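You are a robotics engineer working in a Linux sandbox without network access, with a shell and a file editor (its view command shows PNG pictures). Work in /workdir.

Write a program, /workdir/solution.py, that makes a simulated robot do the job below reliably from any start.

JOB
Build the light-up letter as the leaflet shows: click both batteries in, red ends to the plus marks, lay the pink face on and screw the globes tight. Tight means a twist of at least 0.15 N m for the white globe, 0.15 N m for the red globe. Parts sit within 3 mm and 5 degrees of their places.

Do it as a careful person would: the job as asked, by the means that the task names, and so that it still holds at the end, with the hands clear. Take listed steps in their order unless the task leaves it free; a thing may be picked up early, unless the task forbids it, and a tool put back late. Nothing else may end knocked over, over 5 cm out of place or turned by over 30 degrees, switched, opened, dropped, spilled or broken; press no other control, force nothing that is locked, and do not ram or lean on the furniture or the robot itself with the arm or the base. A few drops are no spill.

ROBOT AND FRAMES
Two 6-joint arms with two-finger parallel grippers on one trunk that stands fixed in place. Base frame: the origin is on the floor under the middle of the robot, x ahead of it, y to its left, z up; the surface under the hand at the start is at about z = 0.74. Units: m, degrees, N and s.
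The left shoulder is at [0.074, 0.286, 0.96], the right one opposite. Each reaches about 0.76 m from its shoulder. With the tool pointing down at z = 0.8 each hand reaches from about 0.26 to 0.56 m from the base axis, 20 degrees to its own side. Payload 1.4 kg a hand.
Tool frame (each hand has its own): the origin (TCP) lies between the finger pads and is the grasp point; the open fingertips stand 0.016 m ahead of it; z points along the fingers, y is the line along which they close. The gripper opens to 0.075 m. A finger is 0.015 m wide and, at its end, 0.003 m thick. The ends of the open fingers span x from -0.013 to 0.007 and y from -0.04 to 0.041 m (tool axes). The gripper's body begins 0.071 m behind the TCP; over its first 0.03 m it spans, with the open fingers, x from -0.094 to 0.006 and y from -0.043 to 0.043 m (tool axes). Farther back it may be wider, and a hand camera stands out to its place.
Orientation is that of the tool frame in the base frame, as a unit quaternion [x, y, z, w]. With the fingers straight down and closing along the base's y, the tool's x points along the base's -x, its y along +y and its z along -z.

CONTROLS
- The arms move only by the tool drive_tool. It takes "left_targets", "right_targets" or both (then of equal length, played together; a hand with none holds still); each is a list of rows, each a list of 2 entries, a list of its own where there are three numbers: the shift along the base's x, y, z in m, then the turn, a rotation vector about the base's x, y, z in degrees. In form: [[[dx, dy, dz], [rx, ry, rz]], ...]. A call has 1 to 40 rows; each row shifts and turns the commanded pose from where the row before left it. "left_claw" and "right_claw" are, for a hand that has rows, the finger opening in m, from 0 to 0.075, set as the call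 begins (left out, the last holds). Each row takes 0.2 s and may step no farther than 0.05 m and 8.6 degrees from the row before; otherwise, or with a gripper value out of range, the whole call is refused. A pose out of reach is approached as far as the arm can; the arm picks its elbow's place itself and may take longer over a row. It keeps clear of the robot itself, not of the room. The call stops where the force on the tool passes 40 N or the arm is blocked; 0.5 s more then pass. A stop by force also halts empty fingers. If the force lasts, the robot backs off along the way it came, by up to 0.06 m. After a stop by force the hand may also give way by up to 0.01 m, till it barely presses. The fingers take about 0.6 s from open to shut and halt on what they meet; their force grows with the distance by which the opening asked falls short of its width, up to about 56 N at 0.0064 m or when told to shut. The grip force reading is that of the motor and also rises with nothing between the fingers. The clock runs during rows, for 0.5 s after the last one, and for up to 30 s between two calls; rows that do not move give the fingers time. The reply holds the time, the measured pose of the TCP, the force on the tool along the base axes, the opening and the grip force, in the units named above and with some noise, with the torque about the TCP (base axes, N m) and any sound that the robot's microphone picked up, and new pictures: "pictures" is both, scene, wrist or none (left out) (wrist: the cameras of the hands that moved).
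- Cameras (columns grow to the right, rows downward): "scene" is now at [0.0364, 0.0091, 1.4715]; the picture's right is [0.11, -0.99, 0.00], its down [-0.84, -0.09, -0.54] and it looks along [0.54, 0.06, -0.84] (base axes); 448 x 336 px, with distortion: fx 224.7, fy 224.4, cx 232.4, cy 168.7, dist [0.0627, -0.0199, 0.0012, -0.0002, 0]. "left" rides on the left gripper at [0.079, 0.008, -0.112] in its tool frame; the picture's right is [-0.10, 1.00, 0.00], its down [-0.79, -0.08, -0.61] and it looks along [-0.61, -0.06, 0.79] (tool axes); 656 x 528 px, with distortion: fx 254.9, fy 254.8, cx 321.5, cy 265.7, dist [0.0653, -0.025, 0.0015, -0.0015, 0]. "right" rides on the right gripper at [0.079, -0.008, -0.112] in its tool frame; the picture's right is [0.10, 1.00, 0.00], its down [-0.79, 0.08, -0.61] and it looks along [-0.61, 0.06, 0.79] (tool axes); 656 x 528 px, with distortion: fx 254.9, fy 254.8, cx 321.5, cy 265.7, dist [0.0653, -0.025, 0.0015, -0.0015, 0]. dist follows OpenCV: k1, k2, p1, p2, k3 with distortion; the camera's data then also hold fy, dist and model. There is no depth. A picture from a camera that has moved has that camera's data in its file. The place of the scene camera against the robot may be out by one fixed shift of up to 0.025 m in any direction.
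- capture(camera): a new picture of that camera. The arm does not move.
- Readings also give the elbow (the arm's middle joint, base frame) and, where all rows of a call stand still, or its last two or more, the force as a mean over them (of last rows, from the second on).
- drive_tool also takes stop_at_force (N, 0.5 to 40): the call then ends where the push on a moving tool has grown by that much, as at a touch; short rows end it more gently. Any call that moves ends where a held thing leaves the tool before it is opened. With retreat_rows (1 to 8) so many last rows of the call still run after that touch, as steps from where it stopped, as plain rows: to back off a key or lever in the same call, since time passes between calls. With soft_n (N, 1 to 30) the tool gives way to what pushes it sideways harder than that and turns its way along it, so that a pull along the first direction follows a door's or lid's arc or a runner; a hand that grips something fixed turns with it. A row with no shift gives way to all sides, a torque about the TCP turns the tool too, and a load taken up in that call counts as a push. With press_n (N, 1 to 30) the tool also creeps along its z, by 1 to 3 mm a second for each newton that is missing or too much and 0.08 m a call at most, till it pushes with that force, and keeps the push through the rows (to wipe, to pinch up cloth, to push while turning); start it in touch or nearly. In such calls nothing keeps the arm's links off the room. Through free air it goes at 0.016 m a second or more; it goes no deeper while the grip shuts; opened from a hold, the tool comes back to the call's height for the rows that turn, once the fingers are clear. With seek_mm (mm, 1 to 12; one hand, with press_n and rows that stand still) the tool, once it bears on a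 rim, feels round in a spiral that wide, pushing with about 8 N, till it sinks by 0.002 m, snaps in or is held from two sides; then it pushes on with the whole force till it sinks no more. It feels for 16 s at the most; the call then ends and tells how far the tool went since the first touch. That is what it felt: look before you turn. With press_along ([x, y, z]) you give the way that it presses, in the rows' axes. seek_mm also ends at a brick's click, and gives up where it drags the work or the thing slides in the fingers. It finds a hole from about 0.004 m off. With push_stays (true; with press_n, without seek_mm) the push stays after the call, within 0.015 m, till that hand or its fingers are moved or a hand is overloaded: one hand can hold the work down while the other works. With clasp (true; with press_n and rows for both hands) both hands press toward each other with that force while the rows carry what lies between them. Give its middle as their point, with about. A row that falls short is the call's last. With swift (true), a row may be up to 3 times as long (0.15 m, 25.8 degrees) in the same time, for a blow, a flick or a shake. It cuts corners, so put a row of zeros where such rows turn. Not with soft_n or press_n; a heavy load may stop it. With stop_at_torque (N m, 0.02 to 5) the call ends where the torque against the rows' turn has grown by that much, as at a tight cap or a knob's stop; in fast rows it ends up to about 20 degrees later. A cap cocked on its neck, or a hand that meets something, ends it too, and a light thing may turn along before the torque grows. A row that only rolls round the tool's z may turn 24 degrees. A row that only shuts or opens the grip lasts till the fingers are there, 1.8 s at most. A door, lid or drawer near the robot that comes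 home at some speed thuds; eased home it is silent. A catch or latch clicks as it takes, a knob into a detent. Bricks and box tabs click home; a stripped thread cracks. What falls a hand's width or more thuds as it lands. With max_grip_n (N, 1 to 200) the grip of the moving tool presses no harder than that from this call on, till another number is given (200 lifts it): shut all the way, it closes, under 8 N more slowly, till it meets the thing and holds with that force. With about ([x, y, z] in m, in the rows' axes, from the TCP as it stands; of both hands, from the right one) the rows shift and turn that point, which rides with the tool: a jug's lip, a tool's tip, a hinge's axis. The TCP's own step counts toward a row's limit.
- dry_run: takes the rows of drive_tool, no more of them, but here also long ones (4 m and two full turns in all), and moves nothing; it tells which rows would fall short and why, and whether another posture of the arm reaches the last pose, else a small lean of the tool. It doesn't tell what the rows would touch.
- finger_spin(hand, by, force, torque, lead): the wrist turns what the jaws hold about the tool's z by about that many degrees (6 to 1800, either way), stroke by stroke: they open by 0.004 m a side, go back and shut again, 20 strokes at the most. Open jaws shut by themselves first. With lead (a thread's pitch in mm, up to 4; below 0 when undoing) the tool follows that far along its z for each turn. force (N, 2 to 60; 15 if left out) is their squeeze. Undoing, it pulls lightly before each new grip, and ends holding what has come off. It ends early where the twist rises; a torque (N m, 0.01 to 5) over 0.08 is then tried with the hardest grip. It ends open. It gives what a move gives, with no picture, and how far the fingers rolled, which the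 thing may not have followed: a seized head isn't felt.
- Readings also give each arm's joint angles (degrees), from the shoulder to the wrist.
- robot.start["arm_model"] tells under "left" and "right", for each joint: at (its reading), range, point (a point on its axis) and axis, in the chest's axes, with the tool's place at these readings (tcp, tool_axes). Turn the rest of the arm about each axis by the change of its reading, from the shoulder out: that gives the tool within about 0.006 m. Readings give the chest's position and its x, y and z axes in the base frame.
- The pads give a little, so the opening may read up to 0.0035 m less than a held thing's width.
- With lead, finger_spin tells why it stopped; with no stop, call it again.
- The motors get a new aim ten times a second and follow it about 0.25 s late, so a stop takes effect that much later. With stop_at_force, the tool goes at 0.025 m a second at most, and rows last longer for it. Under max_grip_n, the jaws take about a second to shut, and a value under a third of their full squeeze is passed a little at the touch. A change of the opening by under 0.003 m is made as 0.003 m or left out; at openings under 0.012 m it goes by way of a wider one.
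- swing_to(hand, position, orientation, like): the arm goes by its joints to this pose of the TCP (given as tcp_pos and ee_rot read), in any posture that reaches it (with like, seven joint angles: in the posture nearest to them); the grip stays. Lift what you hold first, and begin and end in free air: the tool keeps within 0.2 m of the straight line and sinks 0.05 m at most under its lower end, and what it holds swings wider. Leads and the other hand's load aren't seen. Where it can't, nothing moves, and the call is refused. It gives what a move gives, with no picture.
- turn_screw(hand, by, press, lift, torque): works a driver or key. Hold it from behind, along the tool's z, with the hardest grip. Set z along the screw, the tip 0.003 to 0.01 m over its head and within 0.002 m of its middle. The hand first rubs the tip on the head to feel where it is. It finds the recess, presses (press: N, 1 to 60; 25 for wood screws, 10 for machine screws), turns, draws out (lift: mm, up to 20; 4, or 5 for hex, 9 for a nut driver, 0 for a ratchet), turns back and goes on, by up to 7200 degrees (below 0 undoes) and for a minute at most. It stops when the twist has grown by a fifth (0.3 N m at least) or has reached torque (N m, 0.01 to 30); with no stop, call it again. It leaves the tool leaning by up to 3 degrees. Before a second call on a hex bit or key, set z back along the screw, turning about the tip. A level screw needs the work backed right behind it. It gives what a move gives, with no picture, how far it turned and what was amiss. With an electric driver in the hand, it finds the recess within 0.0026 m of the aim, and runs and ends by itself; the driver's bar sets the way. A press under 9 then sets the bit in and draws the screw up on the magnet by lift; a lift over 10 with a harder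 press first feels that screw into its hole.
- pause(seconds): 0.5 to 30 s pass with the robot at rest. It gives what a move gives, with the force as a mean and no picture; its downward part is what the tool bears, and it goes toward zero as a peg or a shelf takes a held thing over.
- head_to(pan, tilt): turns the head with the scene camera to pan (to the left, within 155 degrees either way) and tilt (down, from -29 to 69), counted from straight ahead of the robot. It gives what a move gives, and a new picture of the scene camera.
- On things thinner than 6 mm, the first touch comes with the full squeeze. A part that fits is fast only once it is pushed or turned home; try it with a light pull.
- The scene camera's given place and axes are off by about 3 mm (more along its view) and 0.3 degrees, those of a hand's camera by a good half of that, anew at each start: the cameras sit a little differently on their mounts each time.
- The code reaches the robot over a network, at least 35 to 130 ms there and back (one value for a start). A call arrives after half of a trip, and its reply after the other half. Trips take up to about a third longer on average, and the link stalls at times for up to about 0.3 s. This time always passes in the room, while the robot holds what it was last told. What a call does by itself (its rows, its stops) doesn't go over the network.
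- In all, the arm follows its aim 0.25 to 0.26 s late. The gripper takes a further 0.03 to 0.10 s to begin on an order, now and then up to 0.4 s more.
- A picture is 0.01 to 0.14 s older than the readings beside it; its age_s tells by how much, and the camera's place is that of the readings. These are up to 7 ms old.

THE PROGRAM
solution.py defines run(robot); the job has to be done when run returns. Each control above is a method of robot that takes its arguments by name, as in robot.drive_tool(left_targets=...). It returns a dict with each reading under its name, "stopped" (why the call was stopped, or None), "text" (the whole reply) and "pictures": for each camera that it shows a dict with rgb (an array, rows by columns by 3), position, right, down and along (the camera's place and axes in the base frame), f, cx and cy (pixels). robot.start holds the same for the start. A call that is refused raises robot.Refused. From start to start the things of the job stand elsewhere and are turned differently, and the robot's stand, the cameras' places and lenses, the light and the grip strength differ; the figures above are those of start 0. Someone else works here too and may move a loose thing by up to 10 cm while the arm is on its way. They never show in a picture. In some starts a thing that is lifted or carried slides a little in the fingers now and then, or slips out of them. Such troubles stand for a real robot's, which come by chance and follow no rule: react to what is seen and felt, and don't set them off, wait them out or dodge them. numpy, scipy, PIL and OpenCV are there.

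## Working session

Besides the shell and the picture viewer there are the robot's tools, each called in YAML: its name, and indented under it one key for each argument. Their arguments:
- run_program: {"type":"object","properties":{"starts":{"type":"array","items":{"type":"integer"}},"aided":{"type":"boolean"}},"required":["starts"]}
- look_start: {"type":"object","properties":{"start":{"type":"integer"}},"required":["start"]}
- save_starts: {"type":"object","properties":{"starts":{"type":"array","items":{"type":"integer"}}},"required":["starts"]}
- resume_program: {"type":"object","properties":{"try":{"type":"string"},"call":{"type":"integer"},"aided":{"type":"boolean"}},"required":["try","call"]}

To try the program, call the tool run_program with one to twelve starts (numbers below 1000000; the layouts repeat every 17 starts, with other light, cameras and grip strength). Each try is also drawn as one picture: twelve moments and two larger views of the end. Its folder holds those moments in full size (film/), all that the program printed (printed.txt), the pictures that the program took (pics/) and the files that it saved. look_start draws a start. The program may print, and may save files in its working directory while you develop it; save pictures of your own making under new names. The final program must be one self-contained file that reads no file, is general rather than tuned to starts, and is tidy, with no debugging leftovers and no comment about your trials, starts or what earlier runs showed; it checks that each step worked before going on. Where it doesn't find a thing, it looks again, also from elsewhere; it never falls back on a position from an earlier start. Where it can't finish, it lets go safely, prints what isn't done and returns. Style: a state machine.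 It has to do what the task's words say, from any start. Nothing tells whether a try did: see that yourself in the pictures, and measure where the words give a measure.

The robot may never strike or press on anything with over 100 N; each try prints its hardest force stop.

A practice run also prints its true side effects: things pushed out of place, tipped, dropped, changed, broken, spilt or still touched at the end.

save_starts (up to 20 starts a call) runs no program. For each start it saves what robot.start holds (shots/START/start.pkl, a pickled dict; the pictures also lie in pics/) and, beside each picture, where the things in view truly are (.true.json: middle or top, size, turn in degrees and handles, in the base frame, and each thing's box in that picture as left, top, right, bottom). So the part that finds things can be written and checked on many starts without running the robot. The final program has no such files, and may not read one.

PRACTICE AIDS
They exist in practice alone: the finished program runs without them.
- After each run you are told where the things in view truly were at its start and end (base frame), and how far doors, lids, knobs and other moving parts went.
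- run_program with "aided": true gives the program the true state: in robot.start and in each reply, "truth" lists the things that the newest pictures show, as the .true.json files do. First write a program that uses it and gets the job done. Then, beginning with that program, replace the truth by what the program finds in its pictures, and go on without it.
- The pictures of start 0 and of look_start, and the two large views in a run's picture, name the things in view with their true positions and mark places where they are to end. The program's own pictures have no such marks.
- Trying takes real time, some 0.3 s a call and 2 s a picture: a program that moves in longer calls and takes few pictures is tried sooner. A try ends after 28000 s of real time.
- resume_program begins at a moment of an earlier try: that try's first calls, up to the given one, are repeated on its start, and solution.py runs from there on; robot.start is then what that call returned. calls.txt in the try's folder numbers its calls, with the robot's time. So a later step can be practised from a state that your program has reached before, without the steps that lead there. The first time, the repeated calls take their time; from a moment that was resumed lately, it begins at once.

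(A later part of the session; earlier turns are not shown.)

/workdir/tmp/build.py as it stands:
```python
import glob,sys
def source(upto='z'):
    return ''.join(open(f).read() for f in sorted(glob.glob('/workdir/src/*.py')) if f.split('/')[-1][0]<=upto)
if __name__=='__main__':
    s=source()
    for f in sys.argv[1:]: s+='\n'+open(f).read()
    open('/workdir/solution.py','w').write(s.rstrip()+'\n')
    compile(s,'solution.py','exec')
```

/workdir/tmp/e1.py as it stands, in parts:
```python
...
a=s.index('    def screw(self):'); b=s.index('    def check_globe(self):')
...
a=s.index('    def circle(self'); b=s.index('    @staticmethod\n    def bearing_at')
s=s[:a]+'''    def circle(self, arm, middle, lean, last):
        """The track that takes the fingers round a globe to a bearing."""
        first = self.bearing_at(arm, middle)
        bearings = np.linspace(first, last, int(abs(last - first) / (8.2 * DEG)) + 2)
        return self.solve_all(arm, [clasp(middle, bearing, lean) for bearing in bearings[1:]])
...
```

View /workdir/tmp/a.png

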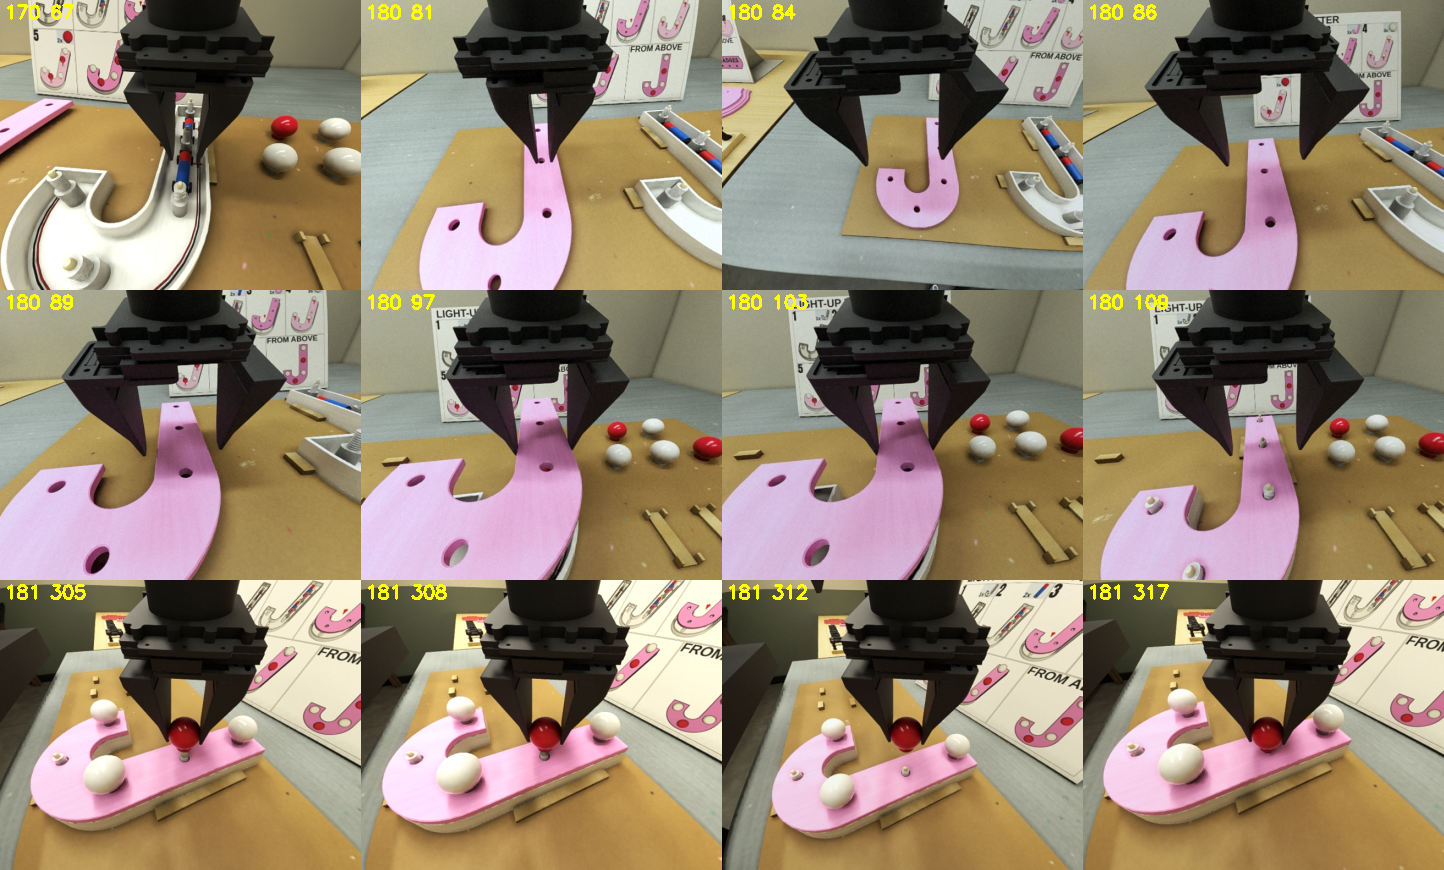

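run_program:
  starts: [182,183,184,185,186,5001,5002,5003,5004,5005,5006,5007]

```text
start 182: the program ran to its end; ended at 790 s after 360 calls; force stops 0; side effects: none; picture: runs/046_start182/film.png
truly, at the start (base frame, m): marquee letter face middle [0.446, 0.265, 0.763], turned 0.0 degrees; battery middle [0.362, -0.155, 0.76], turned 0.0 degrees; battery middle [0.362, -0.21, 0.76], turned 0.0 degrees; white globe middle [0.462, -0.155, 0.768], turned -90.0 degrees; red globe middle [0.462, -0.295, 0.768], turned -90.0 degrees; white globe middle [0.462, -0.225, 0.768], turned -90.0 degrees; red globe middle [0.532, -0.19, 0.768], turned -90.0 degrees; white globe middle [0.532, -0.26, 0.768], turned -90.0 degrees; marquee letter shell middle [0.446, 0.01, 0.773], turned 0.0 degrees; marquee letter work board middle [0.447, 0.01, 0.75], turned -90.0 degrees
truly, at the end (base frame, m): marquee letter face middle [0.446, 0.01, 0.779], turned -1.0 degrees; white globe middle [0.394, -0.041, 0.803], turned -76.0 degrees; red globe middle [0.342, 0.012, 0.803], turned -46.0 degrees; white globe middle [0.395, 0.063, 0.803], turned -60.0 degrees; red globe middle [0.474, -0.042, 0.803], turned -74.0 degrees; white globe middle [0.554, -0.043, 0.803], turned -84.0 degrees; drying block middle [0.455, 0.752, 0.748], turned -90.0 degrees
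Done.

start 183: the program ran to its end; ended at 804 s after 347 calls; force stops 0; side effects: none; picture: runs/046_start183/film.png
truly, at the start (base frame, m): marquee letter face middle [0.396, 0.365, 0.763], turned 0.0 degrees; battery middle [0.312, -0.055, 0.76], turned 0.0 degrees; battery middle [0.312, -0.11, 0.76], turned 0.0 degrees; white globe middle [0.412, -0.055, 0.768], turned -90.0 degrees; red globe middle [0.412, -0.195, 0.768], turned -90.0 degrees; white globe middle [0.412, -0.125, 0.768], turned -90.0 degrees; red globe middle [0.482, -0.09, 0.768], turned -90.0 degrees; white globe middle [0.482, -0.16, 0.768], turned -90.0 degrees; marquee letter shell middle [0.396, 0.11, 0.773], turned 0.0 degrees; marquee letter work board middle [0.397, 0.11, 0.75], turned -90.0 degrees
truly, at the end (base frame, m): marquee letter face middle [0.396, 0.111, 0.779], turned -1.0 degrees; white globe middle [0.346, 0.163, 0.803], turned -74.0 degrees; red globe middle [0.293, 0.112, 0.803], turned -49.0 degrees; white globe middle [0.505, 0.057, 0.803], turned -72.0 degrees; red globe middle [0.425, 0.058, 0.803], turned -77.0 degrees; white globe middle [0.345, 0.059, 0.803], turned -59.0 degrees; marquee letter work board middle [0.397, 0.11, 0.75], turned -90.0 degrees; marquee letter shell middle [0.396, 0.111, 0.773], turned -1.0 degrees
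Done.

start 184: the program ran to its end; ended at 930 s after 412 calls; force stops 0; side effects: none; picture: runs/046_start184/film.png
truly, at the start (base frame, m): marquee letter face middle [0.496, 0.365, 0.763], turned 0.0 degrees; battery middle [0.412, -0.055, 0.76], turned 0.0 degrees; battery middle [0.412, -0.11, 0.76], turned 0.0 degrees; white globe middle [0.512, -0.055, 0.768], turned -90.0 degrees; red globe middle [0.512, -0.195, 0.768], turned -90.0 degrees; white globe middle [0.512, -0.125, 0.768], turned -90.0 degrees; red globe middle [0.582, -0.09, 0.768], turned -90.0 degrees; white globe middle [0.582, -0.16, 0.768], turned -90.0 degrees; marquee letter shell middle [0.496, 0.11, 0.773], turned 0.0 degrees; marquee letter work board middle [0.497, 0.11, 0.75], turned -90.0 degrees
truly, at the end (base frame, m): marquee letter face middle [0.496, 0.111, 0.779], turned -1.0 degrees; white globe middle [0.604, 0.057, 0.803], turned -87.0 degrees; red globe middle [0.393, 0.112, 0.803], turned -55.0 degrees; white globe middle [0.444, 0.059, 0.803], turned -71.0 degrees; red globe middle [0.524, 0.058, 0.803], turned -78.0 degrees; white globe middle [0.446, 0.163, 0.803], turned -65.0 degrees; marquee letter work board middle [0.496, 0.111, 0.75], turned -90.0 degrees; marquee letter shell middle [0.496, 0.111, 0.773], turned -1.0 degrees
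Done.

start 185: the program ran to its end; ended at 851 s after 384 calls; force stops 0; side effects: none; picture: runs/046_start185/film.png
truly, at the start (base frame, m): marquee letter face middle [0.496, 0.415, 0.763], turned 0.0 degrees; battery middle [0.412, -0.005, 0.76], turned 0.0 degrees; battery middle [0.412, -0.06, 0.76], turned 0.0 degrees; white globe middle [0.512, -0.005, 0.768], turned -90.0 degrees; red globe middle [0.512, -0.145, 0.768], turned -90.0 degrees; white globe middle [0.512, -0.075, 0.768], turned -90.0 degrees; red globe middle [0.582, -0.04, 0.768], turned -90.0 degrees; white globe middle [0.582, -0.11, 0.768], turned -90.0 degrees; marquee letter shell middle [0.496, 0.16, 0.773], turned 0.0 degrees; marquee letter work board middle [0.497, 0.16, 0.75], turned -90.0 degrees
truly, at the end (base frame, m): marquee letter face middle [0.498, 0.161, 0.779], turned -1.0 degrees; white globe middle [0.447, 0.213, 0.803], turned -69.0 degrees; red globe middle [0.394, 0.162, 0.803], turned -58.0 degrees; white globe middle [0.605, 0.107, 0.803], turned -74.0 degrees; red globe middle [0.525, 0.108, 0.803], turned -87.0 degrees; white globe middle [0.445, 0.109, 0.803], turned -67.0 degrees; marquee letter work board middle [0.497, 0.16, 0.75], turned -90.0 degrees; marquee letter shell middle [0.497, 0.161, 0.773], turned -1.0 degrees
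Done.

start 186: the program ran to its end; ended at 771 s after 357 calls; force stops 0; side effects: none; picture: runs/046_start186/film.png
truly, at the start (base frame, m): marquee letter face middle [0.396, 0.215, 0.763], turned 0.0 degrees; battery middle [0.312, -0.205, 0.76], turned 0.0 degrees; battery middle [0.312, -0.26, 0.76], turned 0.0 degrees; white globe middle [0.412, -0.205, 0.768], turned -90.0 degrees; red globe middle [0.412, -0.345, 0.768], turned -90.0 degrees; white globe middle [0.412, -0.275, 0.768], turned -90.0 degrees; red globe middle [0.482, -0.24, 0.768], turned -90.0 degrees; white globe middle [0.482, -0.31, 0.768], turned -90.0 degrees; marquee letter shell middle [0.396, -0.04, 0.773], turned 0.0 degrees; marquee letter work board middle [0.397, -0.04, 0.75], turned -90.0 degrees
truly, at the end (base frame, m): marquee letter face middle [0.397, -0.039, 0.779], turned -1.0 degrees; white globe middle [0.344, -0.091, 0.803], turned -73.0 degrees; red globe middle [0.424, -0.092, 0.803], turned -56.0 degrees; white globe middle [0.346, 0.013, 0.803], turned -52.0 degrees; red globe middle [0.293, -0.038, 0.803], turned -57.0 degrees; white globe middle [0.504, -0.093, 0.803], turned -67.0 degrees; lanyard peg middle [0.38, 0.677, 0.772], turned -90.0 degrees; lanyard peg middle [0.43, 0.677, 0.772], turned -90.0 degrees; drying block middle [0.405, 0.702, 0.748], turned -90.0 degrees; marquee letter shell middle [0.396, -0.039, 0.773], turned -1.0 degrees; marquee letter work board middle [0.397, -0.04, 0.75], turned -90.0 degrees
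Done.

start 5001: the program ran to its end; ended at 777 s after 360 calls; force stops 0; side effects: none; picture: runs/046_start5001/film.png
truly, at the start (base frame, m): marquee letter face middle [0.446, 0.215, 0.763], turned 0.0 degrees; battery middle [0.362, -0.205, 0.76], turned 0.0 degrees; battery middle [0.362, -0.26, 0.76], turned 0.0 degrees; white globe middle [0.462, -0.205, 0.768], turned -90.0 degrees; red globe middle [0.462, -0.345, 0.768], turned -90.0 degrees; white globe middle [0.462, -0.275, 0.768], turned -90.0 degrees; red globe middle [0.532, -0.24, 0.768], turned -90.0 degrees; white globe middle [0.532, -0.31, 0.768], turned -90.0 degrees; marquee letter shell middle [0.446, -0.04, 0.773], turned 0.0 degrees; marquee letter work board middle [0.447, -0.04, 0.75], turned -90.0 degrees
truly, at the end (base frame, m): marquee letter face middle [0.446, -0.04, 0.779], turned 0.0 degrees; white globe middle [0.394, -0.091, 0.803], turned -73.0 degrees; red globe middle [0.343, -0.039, 0.803], turned -45.0 degrees; white globe middle [0.554, -0.093, 0.803], turned -75.0 degrees; red globe middle [0.474, -0.092, 0.803], turned -77.0 degrees; white globe middle [0.395, 0.013, 0.803], turned -50.0 degrees; lanyard peg middle [0.43, 0.677, 0.772], turned -90.0 degrees; drying block middle [0.455, 0.702, 0.748], turned -90.0 degrees; marquee letter shell middle [0.446, -0.04, 0.773], turned -1.0 degrees; marquee letter work board middle [0.447, -0.04, 0.75], turned -90.0 degrees
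Done.

start 5002: the program ran to its end; ended at 830 s after 387 calls; force stops 0; side effects: none; picture: runs/046_start5002/film.png
truly, at the start (base frame, m): marquee letter face middle [0.496, 0.265, 0.763], turned 0.0 degrees; battery middle [0.412, -0.155, 0.76], turned 0.0 degrees; battery middle [0.412, -0.21, 0.76], turned 0.0 degrees; white globe middle [0.512, -0.155, 0.768], turned -90.0 degrees; red globe middle [0.512, -0.295, 0.768], turned -90.0 degrees; white globe middle [0.512, -0.225, 0.768], turned -90.0 degrees; red globe middle [0.582, -0.19, 0.768], turned -90.0 degrees; white globe middle [0.582, -0.26, 0.768], turned -90.0 degrees; marquee letter shell middle [0.496, 0.01, 0.773], turned 0.0 degrees; marquee letter work board middle [0.497, 0.01, 0.75], turned -90.0 degrees
truly, at the end (base frame, m): marquee letter face middle [0.497, 0.01, 0.779], turned -1.0 degrees; white globe middle [0.446, 0.063, 0.803], turned -69.0 degrees; red globe middle [0.393, 0.011, 0.803], turned -53.0 degrees; white globe middle [0.445, -0.041, 0.803], turned -71.0 degrees; red globe middle [0.525, -0.042, 0.803], turned -79.0 degrees; white globe middle [0.605, -0.043, 0.803], turned -80.0 degrees; lanyard peg middle [0.48, 0.727, 0.772], turned -90.0 degrees
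Done.

start 5003: the program ran to its end; ended at 848 s after 387 calls; force stops 0; side effects: none; picture: runs/046_start5003/film.png
truly, at the start (base frame, m): marquee letter face middle [0.446, 0.315, 0.763], turned 0.0 degrees; battery middle [0.362, -0.105, 0.76], turned 0.0 degrees; battery middle [0.362, -0.16, 0.76], turned 0.0 degrees; white globe middle [0.462, -0.105, 0.768], turned -90.0 degrees; red globe middle [0.462, -0.245, 0.768], turned -90.0 degrees; white globe middle [0.462, -0.175, 0.768], turned -90.0 degrees; red globe middle [0.532, -0.14, 0.768], turned -90.0 degrees; white globe middle [0.532, -0.21, 0.768], turned -90.0 degrees; marquee letter shell middle [0.446, 0.06, 0.773], turned 0.0 degrees; marquee letter work board middle [0.447, 0.06, 0.75], turned -90.0 degrees; marquee letter leaflet middle [0.738, -0.07, 0.873], turned -88.0 degrees
truly, at the end (base frame, m): marquee letter face middle [0.447, 0.06, 0.779], turned 0.0 degrees; white globe middle [0.555, 0.007, 0.803], turned -97.0 degrees; red globe middle [0.475, 0.008, 0.803], turned -65.0 degrees; white globe middle [0.396, 0.113, 0.803], turned -60.0 degrees; red globe middle [0.344, 0.061, 0.803], turned -62.0 degrees; white globe middle [0.395, 0.009, 0.803], turned -66.0 degrees; marquee letter work board middle [0.447, 0.06, 0.75], turned -90.0 degrees; marquee letter shell middle [0.447, 0.06, 0.773], turned -1.0 degrees; lanyard peg middle [0.43, 0.777, 0.772], turned -90.0 degrees
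Done.

start 5004: the program ran to its end; ended at 828 s after 384 calls; force stops 0; side effects: none; picture: runs/046_start5004/film.png
truly, at the start (base frame, m): marquee letter face middle [0.446, 0.315, 0.763], turned 0.0 degrees; battery middle [0.362, -0.105, 0.76], turned 0.0 degrees; battery middle [0.362, -0.16, 0.76], turned 0.0 degrees; white globe middle [0.462, -0.105, 0.768], turned -90.0 degrees; red globe middle [0.462, -0.245, 0.768], turned -90.0 degrees; white globe middle [0.462, -0.175, 0.768], turned -90.0 degrees; red globe middle [0.532, -0.14, 0.768], turned -90.0 degrees; white globe middle [0.532, -0.21, 0.768], turned -90.0 degrees; marquee letter shell middle [0.446, 0.06, 0.773], turned 0.0 degrees; marquee letter work board middle [0.447, 0.06, 0.75], turned -90.0 degrees
truly, at the end (base frame, m): marquee letter face middle [0.446, 0.061, 0.779], turned -1.0 degrees; white globe middle [0.554, 0.007, 0.803], turned -86.0 degrees; red globe middle [0.343, 0.062, 0.803], turned -54.0 degrees; white globe middle [0.396, 0.113, 0.803], turned -59.0 degrees; red globe middle [0.474, 0.008, 0.803], turned -76.0 degrees; white globe middle [0.394, 0.009, 0.803], turned -64.0 degrees; marquee letter work board middle [0.446, 0.06, 0.75], turned -90.0 degrees; lanyard peg middle [0.43, 0.777, 0.772], turned -90.0 degrees; marquee letter shell middle [0.446, 0.061, 0.773], turned -1.0 degrees; lanyard peg middle [0.48, 0.777, 0.772], turned -90.0 degrees
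Setback: the arm was stopped: stopped in row 4 (left hand): the held thing left the tool; the commanded pose is now the measured one
Done.

start 5005: the program ran to its end; ended at 922 s after 430 calls; force stops 0; side effects: none; picture: runs/046_start5005/film.png
truly, at the start (base frame, m): marquee letter face middle [0.496, 0.415, 0.763], turned 0.0 degrees; battery middle [0.412, -0.005, 0.76], turned 0.0 degrees; battery middle [0.412, -0.06, 0.76], turned 0.0 degrees; white globe middle [0.512, -0.005, 0.768], turned -90.0 degrees; red globe middle [0.512, -0.145, 0.768], turned -90.0 degrees; white globe middle [0.512, -0.075, 0.768], turned -90.0 degrees; red globe middle [0.582, -0.04, 0.768], turned -90.0 degrees; white globe middle [0.582, -0.11, 0.768], turned -90.0 degrees; marquee letter shell middle [0.496, 0.16, 0.773], turned 0.0 degrees; marquee letter work board middle [0.497, 0.16, 0.75], turned -90.0 degrees
truly, at the end (base frame, m): marquee letter face middle [0.496, 0.162, 0.779], turned -1.0 degrees; white globe middle [0.445, 0.214, 0.803], turned -71.0 degrees; red globe middle [0.392, 0.163, 0.803], turned -58.0 degrees; white globe middle [0.603, 0.107, 0.803], turned -81.0 degrees; red globe middle [0.523, 0.109, 0.803], turned -85.0 degrees; white globe middle [0.443, 0.11, 0.803], turned -66.0 degrees; marquee letter work board middle [0.495, 0.161, 0.75], turned -90.0 degrees; marquee letter shell middle [0.495, 0.162, 0.773], turned -1.0 degrees
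Setback: the battery does not come up
Setback: the battery does not come up
Done.

start 5006: the program ran to its end; ended at 924 s after 427 calls; force stops 0; side effects: none; picture: runs/046_start5006/film.png
truly, at the start (base frame, m): marquee letter face middle [0.496, 0.315, 0.763], turned 0.0 degrees; battery middle [0.412, -0.105, 0.76], turned 0.0 degrees; battery middle [0.412, -0.16, 0.76], turned 0.0 degrees; white globe middle [0.512, -0.105, 0.768], turned -90.0 degrees; red globe middle [0.512, -0.245, 0.768], turned -90.0 degrees; white globe middle [0.512, -0.175, 0.768], turned -90.0 degrees; red globe middle [0.582, -0.14, 0.768], turned -90.0 degrees; white globe middle [0.582, -0.21, 0.768], turned -90.0 degrees; marquee letter shell middle [0.496, 0.06, 0.773], turned 0.0 degrees; marquee letter work board middle [0.497, 0.06, 0.75], turned -90.0 degrees
truly, at the end (base frame, m): marquee letter face middle [0.497, 0.061, 0.779], turned 0.0 degrees; white globe middle [0.605, 0.008, 0.803], turned -124.0 degrees; red globe middle [0.394, 0.062, 0.803], turned -53.0 degrees; white globe middle [0.445, 0.009, 0.803], turned -69.0 degrees; red globe middle [0.525, 0.009, 0.803], turned -86.0 degrees; white globe middle [0.446, 0.113, 0.803], turned -58.0 degrees; marquee letter work board middle [0.497, 0.06, 0.75], turned -90.0 degrees; marquee letter shell middle [0.497, 0.061, 0.773], turned 0.0 degrees; lanyard peg middle [0.48, 0.777, 0.772], turned -90.0 degrees
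Setback: the arm was stopped: stopped in row 4 (left hand): the held thing left the tool; the commanded pose is now the measured one
Done.

start 5007: the program ran to its end; ended at 781 s after 366 calls; force stops 0; side effects: none; picture: runs/046_start5007/film.png
truly, at the start (base frame, m): marquee letter face middle [0.446, 0.265, 0.763], turned 0.0 degrees; battery middle [0.362, -0.155, 0.76], turned 0.0 degrees; battery middle [0.362, -0.21, 0.76], turned 0.0 degrees; white globe middle [0.462, -0.155, 0.768], turned -90.0 degrees; red globe middle [0.462, -0.295, 0.768], turned -90.0 degrees; white globe middle [0.462, -0.225, 0.768], turned -90.0 degrees; red globe middle [0.532, -0.19, 0.768], turned -90.0 degrees; white globe middle [0.532, -0.26, 0.768], turned -90.0 degrees; marquee letter shell middle [0.446, 0.01, 0.773], turned 0.0 degrees; marquee letter work board middle [0.447, 0.01, 0.75], turned -90.0 degrees; marquee letter leaflet middle [0.739, -0.024, 0.873], turned -97.0 degrees
truly, at the end (base frame, m): marquee letter face middle [0.447, 0.01, 0.779], turned -1.0 degrees; white globe middle [0.555, -0.043, 0.803], turned -92.0 degrees; red globe middle [0.344, 0.012, 0.803], turned -45.0 degrees; white globe middle [0.395, -0.041, 0.803], turned -66.0 degrees; red globe middle [0.475, -0.042, 0.803], turned -74.0 degrees; white globe middle [0.396, 0.063, 0.803], turned -50.0 degrees; lanyard peg middle [0.43, 0.727, 0.772], turned -90.0 degrees; drying block middle [0.455, 0.752, 0.748], turned -90.0 degrees; marquee letter shell middle [0.447, 0.01, 0.773], turned -1.0 degrees
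Done.
```

```bash
cd /workdir && ls runs/046_start5005/pics | grep png | head -32 | tr '\n' ' '; echo; cat tmp/t64.py; echo ----; cat tmp/meas.py; echo ----; cat tmp/dev.py; python3 - <<'EOF'
import cv2,numpy as np,glob
fs=sorted(f for f in glob.glob('/workdir/runs/046_start5005/pics/*.png'))[9:25]
ims=[]
for f in fs:
    i=cv2.imread(f)[::-1,::-1][140:440,150:510].copy()
    cv2.putText(i,f.split('/')[-1][:-4],(4,18),0,.6,(0,255,255),2); ims.append(i)
cv2.imwrite('/workdir/tmp/a.png',np.vstack([np.hstack(ims[k:k+4]) for k in range(0,16,4)]))
EOF
```

```text
000_left.png 000_right.png 000_scene.png 004_left.png 006_left.png 009_left.png 013_right.png 015_right.png 018_right.png 022_left.png 025_left.png 037_left.png 039_left.png 044_left.png 057_left.png 059_left.png 062_left.png 070_left.png 074_left.png 080_left.png 084_left.png 087_left.png 095_left.png 097_left.png 103_left.png 107_left.png 109_left.png 117_left.png 122_left.png 128_left.png 131_left.png 135_left.png 
import re,glob,sys
for d in sorted(glob.glob('runs/%03d_*'%int(sys.argv[1]))):
    out=[]; st=None
    for l in open(d+'/trace.txt'):
        if l.startswith('=='):
            w=l.split(); st=w[1]
            if st=='approach': name=w[4]
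            if st=='tighten': bs=[]
        m=re.search(r'yaw (\S+) tilt',l)
        if m and st=='start_thread': y0=float(m[1])
        if st=='tighten':
            m2=re.search(r' b (\S+) ',l)
            if m2 and ('nip' in l or not bs): bs.append(float(m2[1]))
        if m and st=='check_globe': out.append('%s over %.0f nip %.0f'%(name[-1],y0-float(m[1]),bs[0]-bs[-1]))
    print(d[9:],' | '.join(out))
----
def _fin(old,s):
    if s.due() is None and not s.slack_globes() and s.robot.truth:
        try:
            for globe in sorted(s.seated('white')+s.seated('red'),key=lambda g:g.seat):
                globe.tight=False; globe.attempts=0
                Job.reach_globe(s); arm,lean,low,high=s.turning; middle=globe.pose[:3,3]
                def yaw():
                    s.play(arm,pictures='both'); R=s.reply['truth']; T=[t for t in R if 'globe' in t['name']]
                    sh=[t['yaw'] for t in R if 'face' in t['name']]
                    t=min(T,key=lambda t:np.linalg.norm((np.array(t['centre'])-truth_of.o-middle)[:2])); return int(t['yaw']-(sh[0] if sh else 0))
                y0=yaw(); o=arm.outward(middle)
                s.clasp_globe(arm,globe,o-15*DEG,lean,200); out=[]
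                for c in range(-12,25,3):
                    s.play(arm,s.circle(arm,middle,lean,o+c*DEG)[-1:]); m=arm.moment@arm.tool()[:3,2]/np.cos(lean); out.append('%d:%.2f'%(yaw()-y0,m))
                say('MEAS post',globe.seat,arm.side,'lean %.0f'%(lean/DEG),'yaw',y0,' '.join(out))
                s.relax(arm); s.work_fingers(arm,.046); s.lift(arm,.03); globe.tight=True
        except Setback as e: say('MEAS fail',e)
    return old(s)
_wrap(Job,'finish',_fin)
----


import os as _os, pickle as _pickle, sys as _sys, traceback as _tb
np.set_printoptions(precision=3,suppress=True,linewidth=200)
LOG=[]; VIEWS=[]
def mm(v): return str(np.round(np.asarray(v)*1e3,1).tolist()).replace(', ',' ')
def dg(v): return str(np.round(np.asarray(v)/DEG,1).tolist()).replace(', ',' ')
def show(g): return '%s %s'%(mm(g[:3]),dg(g[3:]))
class Rec:
    def __init__(s,robot): s._r=robot; s.start=robot.start; s.Refused=robot.Refused; s.n=0; s.truth=robot.start.get('truth'); s.t=0; LOG.append(('start',{},s._slim(robot.start),0))
    def _slim(s,r):
        d=dict(r); d['pictures']={c:dict(p,rgb=cv2.imencode('.png',np.asarray(p['rgb']),[cv2.IMWRITE_PNG_COMPRESSION,1])[1]) for c,p in (r.get('pictures') or {}).items()}; return d
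    def __getattr__(s,name):
        def f(**kw):
            r=getattr(s._r,name)(**kw); s.n+=1; LOG.append((name,kw,s._slim(r),s.n)); s.t=r.get('time_s',s.t)
            if r.get('truth') and r.get('pictures'): s.truth=r['truth']
            extra=[l for l in r['text'].split('\n') if ('reach' in l or not l.startswith(('time_s','left_','right_','chest','head pan','left joints','right joints','pictures'))) and l and l!='taken']
            if (extra and name!='capture') or r.get('stopped'): say('   [call %d t=%s]'%(s.n,r.get('time_s')),r.get('stopped'),extra)
            return r
        return f
_OUT=open('trace.txt','w')
def say(*a): print(*a,file=_OUT,flush=True)
def dump(): _pickle.dump(LOG,open('log.pkl','wb')); _pickle.dump(VIEWS,open('views.pkl','wb'))
TRUE_NAMES={'cell':'batt','face':'face','white':'white','red':'red'}
def truth_of(b,kind,near):
    T=b.robot.truth or []
    sh=[t for t in (b.robot.start.get('truth') or [])+T if 'shell' in t['name']]
    if sh: truth_of.o=np.array(sh[-1]['centre'])-[.0515,0,.024]
    c=[t for t in T if TRUE_NAMES[kind] in t['name']]
    if not c or not hasattr(truth_of,'o'): return ''
    off={'face':[.0515,0,.004],'cell':[0,0,0]}.get(kind,[0,0,-.002])
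    t=min(c,key=lambda t:np.linalg.norm(np.array(t['centre'])-truth_of.o-off-near))
    return 'true %s yaw %s tilt %s'%(mm(np.array(t['centre'])-truth_of.o-off),t['yaw'],t['tilt'])
def _wrap(cls,name,fn):
    old=getattr(cls,name)
    def f(s,*a,**k): return fn(old,s,*a,**k)
    f.__name__=name; setattr(cls,name,f)
def _reg(old,s,view,doubt,board=True):
    m=old(s,view,doubt,board); say('   look',s.robot.n,'B' if board else 'L',m.inliers,'%.2f'%m.share,show(gap(view.pose,m.pose))); return m
_wrap(Bench,'register',_reg)
def _look(old,s,arm):
    v=old(s,arm); VIEWS.append(dict(n=s.robot.n,side=arm.side,pose=v.pose,tool=arm.tool(),width=arm.width,placed=v.placed,truth=s.robot.truth,parts=[dict(p.__dict__) for p in s.parts],plus=list(s.plus_ends))); return v
_wrap(Bench,'look',_look)
def _fit(old,s,view,part,pose,prior,reach=10):
    m=old(s,view,part,pose,prior,reach)
    if (s.plan and part is s.plan.part) or part.seat is not None or part not in s.parts or m.share<.55: say('     fit',part.kind,'held' if part.in_hand is not None else '',m.inliers,'%.2f'%m.share,'by',show(gap(pose,m.pose)),'at',mm(m.pose[:3,3]),dg(rotvec(m.pose)) if part.kind in('cell','face') else '',truth_of(s,part.kind,m.pose[:3,3]))
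    return m
_wrap(Bench,'fit_part',_fit)
def _rep(tag):
    def fn(old,s,arm,*a,**k):
        n=s.robot.n; r=old(s,arm,*a,**k); t=arm.tool(); T=[x[0] if type(x) is tuple else x for x in a if type(x) is tuple or np.shape(x)==(4,4)]
        say('   ',tag,s.robot.n,'(%d)'%(s.robot.n-n),'err '+show(gap(T[-1],t)) if T else 'tcp '+mm(t[:3,3])+' b %.0f'%(bearing_of(t)/DEG),'load '+mm((t@arm.load.in_hand)[:3,3]) if arm.load else '','F',arm.force,'Mz',arm.moment[2],'w %.1f g %.0f'%(arm.width*1e3,arm.grip),'trail %.1f'%(r*1e3) if tag=='lift' else ''); return r
    return fn
for _n in('settle','descend','lift','press','work_fingers'): _wrap(Rig,_n,_rep(_n))
def checkpoint(b,state):
    d=dict(b.__dict__); r=d.pop('robot'); d.pop('reply'); d.pop('find_kit',None)
    if _os.path.exists('state_%d.pkl'%r.n): return
    objs=list(b.arms.values())+b.parts+([b.plan,b.plan.part] if b.plan else [])
    class P(_pickle.Pickler):
        def reducer_override(s,o):
            if type(o).__name__ in('Arm','Part','Plan'): return (Blank,(type(o).__name__,),o.__dict__)
            return NotImplemented
    P(open('state_%d.pkl'%r.n,'wb')).dump((r.n,state,d,getattr(truth_of,'o',None)))
import types as _types
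def Blank(name): c=globals()[name]; return c.__new__(c)
_m=_types.ModuleType('devblank'); _m.Blank=Blank; _sys.modules['devblank']=_m; Blank.__module__='devblank'
def _state(old,s):
    checkpoint(s,old.__name__)
    p=s.plan; say('==',old.__name__,s.robot.n,'t=%s'%s.robot.t,('%s%s %s lean %.0f b %.0f cost %.1f'%(p.part.kind,p.seat,p.arm.side,lean_of(p.part.pose@p.grip)/DEG,bearing_of(p.part.pose@p.grip)/DEG,p.cost)) if old.__name__=='approach' else '')
    try: return old(s)
    except Exception as e: say('!! ',repr(e)); raise
for _n in [n for n in('find_kit','survey','choose','make_plan','approach','pick','carry','click_in','lay_on','start_thread','screw','tighten','finish','search','recover','set_down','check_globe','give_up','check_battery','check_face','reach_globe','press_face','press_battery') if hasattr(Job,n)]: _wrap(Job,_n,_state)
RESUME=STATE=None
def run(robot):
    try:
        if RESUME:
            n,state,d,o=_pickle.load(open(RESUME,'rb')); b=Job.__new__(Job); b.robot=Rec(robot); b.reply=robot.start; b.__dict__.update(d); b.robot.n=n
            if o is not None: truth_of.o=o
            if 'left_width' in robot.start: b.take(robot.start)
            if 'main' in globals(): return main(b)
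            b.find_kit=getattr(b,STATE or state)
        else: b=Job(Rec(robot))
        b.run(); print('calls',b.robot.n,'pictures',len(VIEWS),'time',b.robot.t)
    except Exception as e: say('!!!! CRASH',_tb.format_exc()); print('CRASH',repr(e))
    finally: dump()
def _drv(old,s,arm,track,width=None,**o):
    r=old(s,arm,track,width,**o)
    if _sys._getframe(2).f_code.co_name=='tighten': say('    nip',s.robot.n,'b %.1f'%(bearing_of(arm.tool())/DEG),'Mz',arm.moment[2],'tcp',mm(arm.tool()[:3,3]))
    return r
_wrap(Rig,'drive',_drv)
```

View /workdir/tmp/a.png

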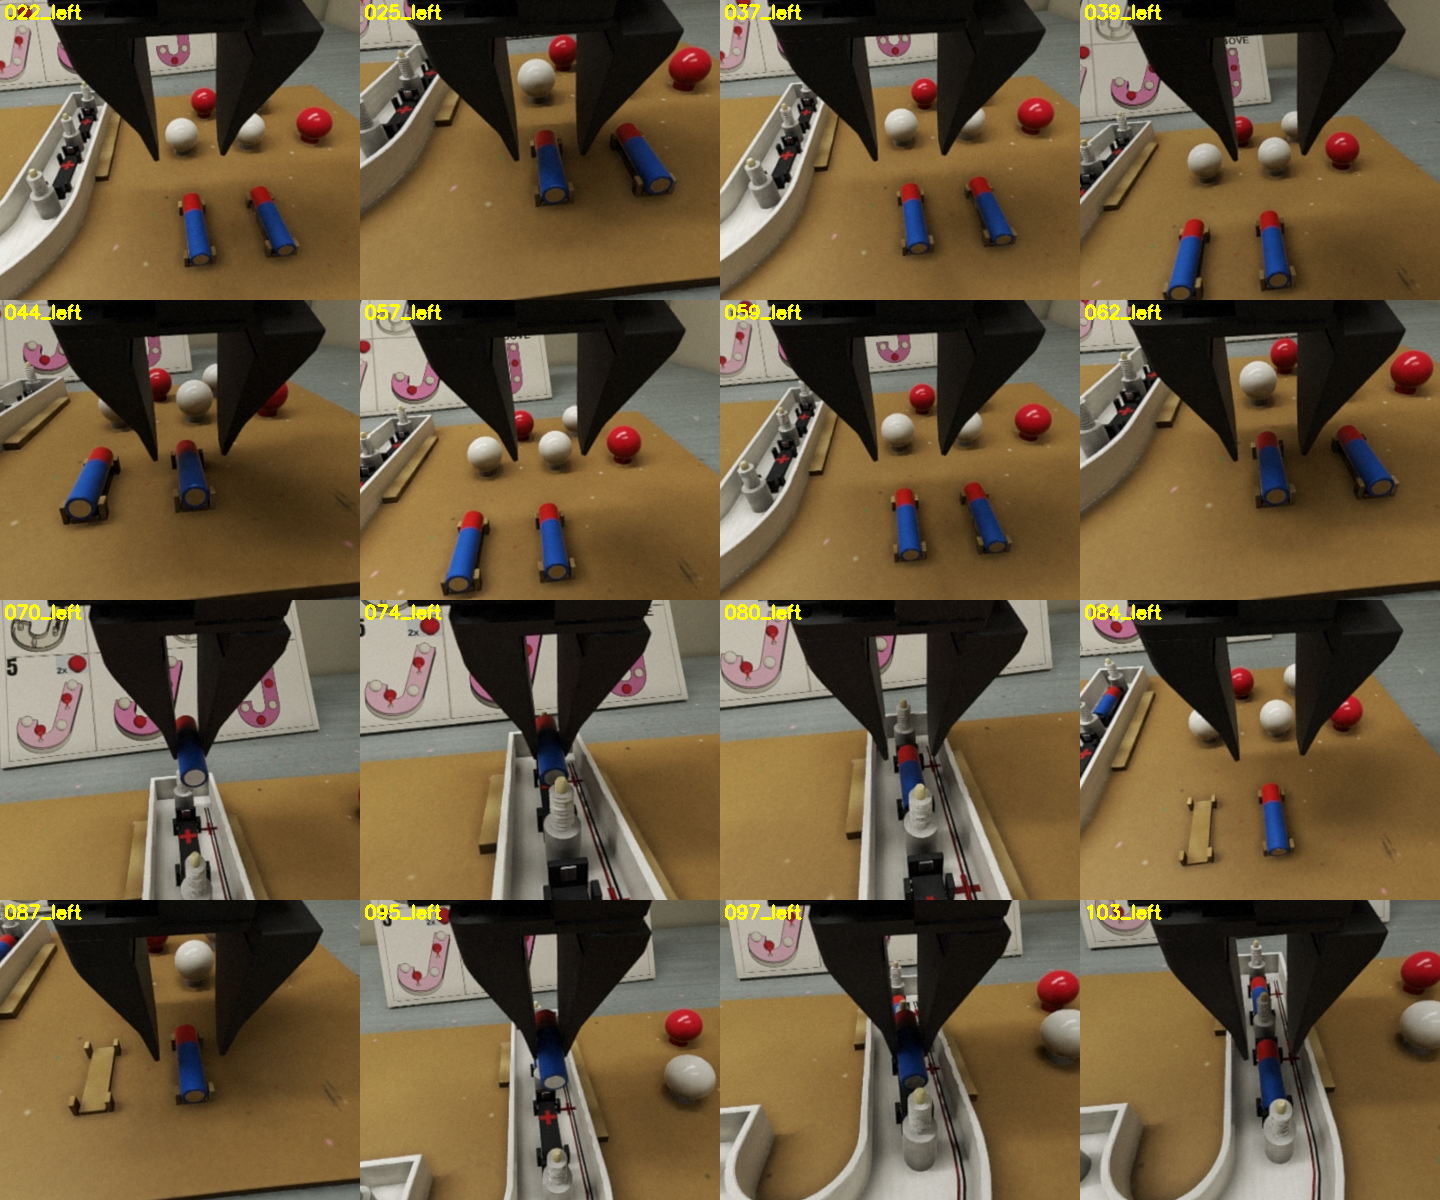

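```bash
cd /workdir && python3 tmp/build.py tmp/dev.py tmp/meas.py
```

```text
(no output)
```

run_program:
  starts: [171,5005,5006]
  aided: true

```text
start 171: the program ran to its end; ended at 1150 s after 631 calls; force stops 0; side effects: none; picture: runs/047_start171/film.png
truly, at the start (base frame, m): marquee letter face middle [0.546, 0.215, 0.763], turned 0.0 degrees; battery middle [0.462, -0.205, 0.76], turned 0.0 degrees; battery middle [0.462, -0.26, 0.76], turned 0.0 degrees; white globe middle [0.562, -0.205, 0.768], turned -90.0 degrees; red globe middle [0.562, -0.345, 0.768], turned -90.0 degrees; white globe middle [0.562, -0.275, 0.768], turned -90.0 degrees; red globe middle [0.632, -0.24, 0.768], turned -90.0 degrees; white globe middle [0.632, -0.31, 0.768], turned -90.0 degrees; marquee letter shell middle [0.546, -0.04, 0.773], turned 0.0 degrees; marquee letter work board middle [0.547, -0.04, 0.75], turned -90.0 degrees
truly, at the end (base frame, m): marquee letter face middle [0.547, -0.041, 0.779], turned 1.0 degrees; white globe middle [0.495, 0.011, 0.803], turned -32.0 degrees; red globe middle [0.443, -0.042, 0.803], turned -17.0 degrees; white globe middle [0.496, -0.093, 0.803], turned -31.0 degrees; red globe middle [0.576, -0.092, 0.803], turned -58.0 degrees; white globe middle [0.656, -0.091, 0.803], turned -86.0 degrees; marquee letter shell middle [0.547, -0.041, 0.773], turned 1.0 degrees
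Done.
calls 631 pictures 72 time 1150.1

start 5005: the program ran to its end; ended at 1069 s after 594 calls; force stops 0; side effects: none; picture: runs/047_start5005/film.png
truly, at the start (base frame, m): marquee letter face middle [0.496, 0.415, 0.763], turned 0.0 degrees; battery middle [0.412, -0.005, 0.76], turned 0.0 degrees; battery middle [0.412, -0.06, 0.76], turned 0.0 degrees; white globe middle [0.512, -0.005, 0.768], turned -90.0 degrees; red globe middle [0.512, -0.145, 0.768], turned -90.0 degrees; white globe middle [0.512, -0.075, 0.768], turned -90.0 degrees; red globe middle [0.582, -0.04, 0.768], turned -90.0 degrees; white globe middle [0.582, -0.11, 0.768], turned -90.0 degrees; marquee letter shell middle [0.496, 0.16, 0.773], turned 0.0 degrees; marquee letter work board middle [0.497, 0.16, 0.75], turned -90.0 degrees
truly, at the end (base frame, m): marquee letter face middle [0.495, 0.16, 0.779], turned 1.0 degrees; white globe middle [0.443, 0.211, 0.803], turned -41.0 degrees; red globe middle [0.392, 0.159, 0.803], turned -20.0 degrees; white globe middle [0.605, 0.109, 0.803], turned -47.0 degrees; red globe middle [0.525, 0.108, 0.803], turned -49.0 degrees; white globe middle [0.445, 0.107, 0.803], turned -27.0 degrees; marquee letter work board middle [0.496, 0.16, 0.75], turned -90.0 degrees; marquee letter shell middle [0.495, 0.16, 0.773], turned 1.0 degrees
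Done.
calls 594 pictures 68 time 1068.9

start 5006: the program ran to its end; ended at 1112 s after 608 calls; force stops 0; side effects: none; picture: runs/047_start5006/film.png
truly, at the start (base frame, m): marquee letter face middle [0.496, 0.315, 0.763], turned 0.0 degrees; battery middle [0.412, -0.105, 0.76], turned 0.0 degrees; battery middle [0.412, -0.16, 0.76], turned 0.0 degrees; white globe middle [0.512, -0.105, 0.768], turned -90.0 degrees; red globe middle [0.512, -0.245, 0.768], turned -90.0 degrees; white globe middle [0.512, -0.175, 0.768], turned -90.0 degrees; red globe middle [0.582, -0.14, 0.768], turned -90.0 degrees; white globe middle [0.582, -0.21, 0.768], turned -90.0 degrees; marquee letter shell middle [0.496, 0.06, 0.773], turned 0.0 degrees; marquee letter work board middle [0.497, 0.06, 0.75], turned -90.0 degrees
truly, at the end (base frame, m): marquee letter face middle [0.495, 0.06, 0.779], turned 1.0 degrees; white globe middle [0.605, 0.009, 0.803], turned -48.0 degrees; red globe middle [0.392, 0.058, 0.803], turned -30.0 degrees; white globe middle [0.445, 0.007, 0.803], turned -42.0 degrees; red globe middle [0.525, 0.008, 0.803], turned -49.0 degrees; white globe middle [0.443, 0.111, 0.803], turned -19.0 degrees; marquee letter work board middle [0.496, 0.06, 0.75], turned -90.0 degrees; lanyard peg middle [0.48, 0.777, 0.772], turned -90.0 degrees; marquee letter shell middle [0.495, 0.06, 0.773], turned 1.0 degrees
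Done.
calls 608 pictures 65 time 1112.1
```

```bash
cd /workdir && python3 tmp/t64.py 47; for s in 171 5005 5006; do echo $s; grep MEAS runs/047_start$s/trace.txt; done; echo; grep -n "== approach" runs/047_start171/trace.txt | cut -c1-120; sed -n '/== approach.*cell/,/== carry/p' runs/047_start5005/trace.txt | cut -c1-210 | head -40
```

```text
start171 0 over 69 nip 24 | 2 over 24 nip 12 | 4 over 26 nip 8 | 1 over 28 nip 12 | 3 over 26 nip 11
start5005 0 over 28 nip 24 | 2 over 24 nip 11 | 4 over 25 nip 11 | 1 over 23 nip 8 | 3 over 25 nip 15
start5006 0 over 26 nip 29 | 2 over 24 nip 15 | 4 over 25 nip 24 | 1 over 28 nip 17 | 3 over 25 nip 16
171
MEAS post 0 right lean 38 yaw -118 -1:0.15 0:0.17 0:0.56 3:0.15 6:0.34 9:0.36 13:0.23 16:0.29 19:0.07 22:0.03 25:0.14 29:0.17 32:0.31
MEAS post 1 right lean 30 yaw -83 1:0.28 1:0.37 1:0.57 2:0.22 2:0.29 2:0.22 4:0.46 7:0.39 11:0.27 14:0.23 18:0.15 21:0.12 24:0.25
MEAS post 2 right lean 10 yaw -70 0:0.35 2:0.40 6:0.30 9:0.20 13:0.12 16:0.11 20:0.03 23:0.03 26:0.04 29:0.00 32:0.09 35:0.01 38:-0.01
MEAS post 3 right lean 0 yaw -55 0:0.23 2:0.45 5:0.40 8:0.31 12:0.19 15:0.12 19:0.11 22:0.10 26:-0.04 29:0.08 31:0.05 35:0.12 38:0.03
MEAS post 4 left lean 20 yaw -70 0:0.21 2:0.44 5:0.42 9:0.31 12:0.22 15:0.17 19:0.21 22:0.12 25:0.13 28:0.14 31:0.06 34:0.00 37:0.10
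5005
MEAS post 0 left lean 38 yaw -81 0:0.42 0:0.46 1:0.51 4:0.45 8:0.16 11:0.31 14:0.23 17:0.22 20:0.21 23:0.22 27:0.20 30:0.10 33:0.30
MEAS post 1 left lean 10 yaw -81 0:0.16 1:0.36 1:0.21 2:0.35 6:0.29 9:0.30 13:0.08 16:0.07 19:0.04 22:0.04 25:0.00 28:0.06 31:0.07
MEAS post 2 left lean 0 yaw -65 0:0.20 2:0.33 5:0.41 9:0.30 13:0.16 16:0.10 19:0.14 22:0.06 25:0.08 28:0.07 31:0.09 35:0.09 37:0.06
MEAS post 3 left lean 0 yaw -58 0:0.32 1:0.42 5:0.38 9:0.25 12:0.17 16:0.22 19:0.06 22:0.06 25:0.07 29:0.02 31:0.07 35:0.07 37:0.02
MEAS post 4 left lean 0 yaw -73 0:0.20 1:0.44 1:0.46 2:0.39 5:0.35 8:0.26 12:0.17 15:0.14 18:0.13 22:0.17 25:0.11 28:0.02 31:0.01
5006
MEAS post 0 right lean 45 yaw -86 0:0.06 2:0.38 5:0.25 9:0.40 12:0.17 15:0.20 19:0.14 22:0.04 25:0.09 28:0.13 31:0.20 34:0.08 36:0.15
MEAS post 1 right lean 38 yaw -88 1:0.44 3:0.51 6:0.39 10:0.40 13:0.20 17:0.24 20:0.18 23:0.26 26:0.15 29:0.17 32:0.23 35:0.21 38:0.17
MEAS post 2 right lean 10 yaw -68 0:0.27 0:0.37 1:0.28 1:0.21 1:0.23 2:0.39 5:0.38 9:0.24 12:0.26 16:0.09 19:0.07 23:0.03 25:0.08
MEAS post 3 right lean 10 yaw -57 0:0.28 0:0.53 1:0.38 1:0.30 2:0.33 2:0.30 5:0.36 9:0.33 12:0.29 15:0.12 19:0.08 22:0.06 26:0.12
MEAS post 4 left lean 0 yaw -57 1:0.19 2:0.40 5:0.37 8:0.27 12:0.22 16:0.13 19:0.19 22:0.14 26:0.09 29:0.06 32:0.04 35:0.08 37:0.05

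22:== approach 14 t=29.0 cell0 right lean 30 b 0 cost 2.6
50:== approach 33 t=62.8 cell1 right lean 20 b 0 cost 1.3
87:== approach 68 t=123.1 face0 left lean 38 b -0 cost 3.6
120:== approach 90 t=162.1 white0 right lean 45 b -1 cost 3.5
199:== approach 191 t=362.7 white2 right lean 10 b 3 cost 0.4
250:== approach 248 t=498.5 white4 right lean 20 b 11 cost 1.0
306:== approach 314 t=651.5 red1 right lean 30 b 6 cost 2.0
367:== approach 379 t=799.2 red3 right lean 10 b -5 cost 0.4
== approach 14 t=28.5 cell0 left lean 20 b 0 cost 2.0
   look 17 L 304 0.94 [-0.2 0.5 -0.4] [0.2 -0.2 0.2]
     fit cell  88 0.98 by [2.2 -2.2 0.4] [0.0 0.2 0.0] at [-32.8 -165.9 11.9] [-0.0 1.3 0.1] true [-32.5 -165.0 11.0] yaw 0.0 tilt 0
     fit white  3 0.07 by [-1.6 -2.6 0.0] [0.0 0.0 0.0] at [-115.6 -272.6 21.0]  true [67.5 -235.0 21.0] yaw -90.0 tilt 0
== pick 17 t=38.2 
    settle 18 (1) err [0.5 0.1 0.1] [-0.1 0.1 0.2]  F [-1.3  1.5 -0.7] Mz 0.01 w 34.6 g 0 
   look 19 L 217 0.90 [-0.8 -0.4 -1.0] [0.1 0.0 -0.1]
     fit cell  83 0.92 by [0.2 -0.0 -0.3] [0.0 -0.9 0.3] at [-32.6 -165.9 11.7] [-0.0 0.4 0.4] true [-32.5 -165.0 11.0] yaw 0.0 tilt 0
    descend 21 (2) err [0.5 0.4 0.8] [0.0 -0.2 0.0]  F [ 1.2 -1.3  0.9] Mz 0.01 w 34.6 g 0 
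    work_fingers 22 (1) tcp [-36.8 -166.6 24.8] b 0  F [-2.06  2.19  0.61] Mz 0.01 w 12.8 g 59 
    lift 23 (1) tcp [-37.9 -166.2 39.1] b 0 load [-33.7 -166.2 26.0] F [-2.3  1.1 -0.7] Mz 0.0 w 12.8 g 59 trail 3.7
== carry 23 t=47.8 
== approach 35 t=68.6 cell1 left lean 10 b -0 cost 1.7
   look 38 L 260 0.97 [1.1 -0.6 -0.1] [0.2 -0.1 0.1]
     fit cell  74 0.97 by [0.2 -0.4 0.4] [0.0 -0.6 0.4] at [-32.7 -221.4 13.0] [-0.1 0.8 0.1] true [-32.5 -220.0 11.0] yaw 0.0 tilt 0
     fit white  5 0.12 by [-0.4 -0.7 0.0] [0.0 0.0 0.0] at [-111.4 -249.7 21.0]  true [67.5 -235.0 21.0] yaw -90.0 tilt 0
== pick 38 t=72.9 
    settle 41 (3) err [0.9 -1.9 3.2] [-0.3 -0.5 -0.0]  F [ 0.2 -1.6 -0.2] Mz 0.0 w 33.9 g 0 
   look 42 L 161 0.94 [-0.5 -0.3 -0.4] [-0.0 -0.0 0.0]
     fit cell  86 0.96 by [0.1 -0.6 -0.7] [0.0 -0.4 0.0] at [-32.6 -222.0 12.3] [-0.1 0.4 0.1] true [-32.5 -220.0 11.0] yaw 0.0 tilt 0
    descend 44 (2) err [0.3 -0.3 1.2] [-0.2 -0.1 0.0]  F [-1.1 -0.6  0.8] Mz 0.03 w 33.9 g 0 
    work_fingers 45 (1) tcp [-35.1 -222.1 24.4] b 0  F [-4.04  4.4   0.2 ] Mz 0.02 w 13.1 g 59 
    lift 46 (1) tcp [-35.1 -220.8 40.8] b 0 load [-32.6 -220.8 28.7] F [-4.   5.4 -1.8] Mz 0.02 w 13.1 g 59 trail 1.6
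== carry 46 t=87.4 
```

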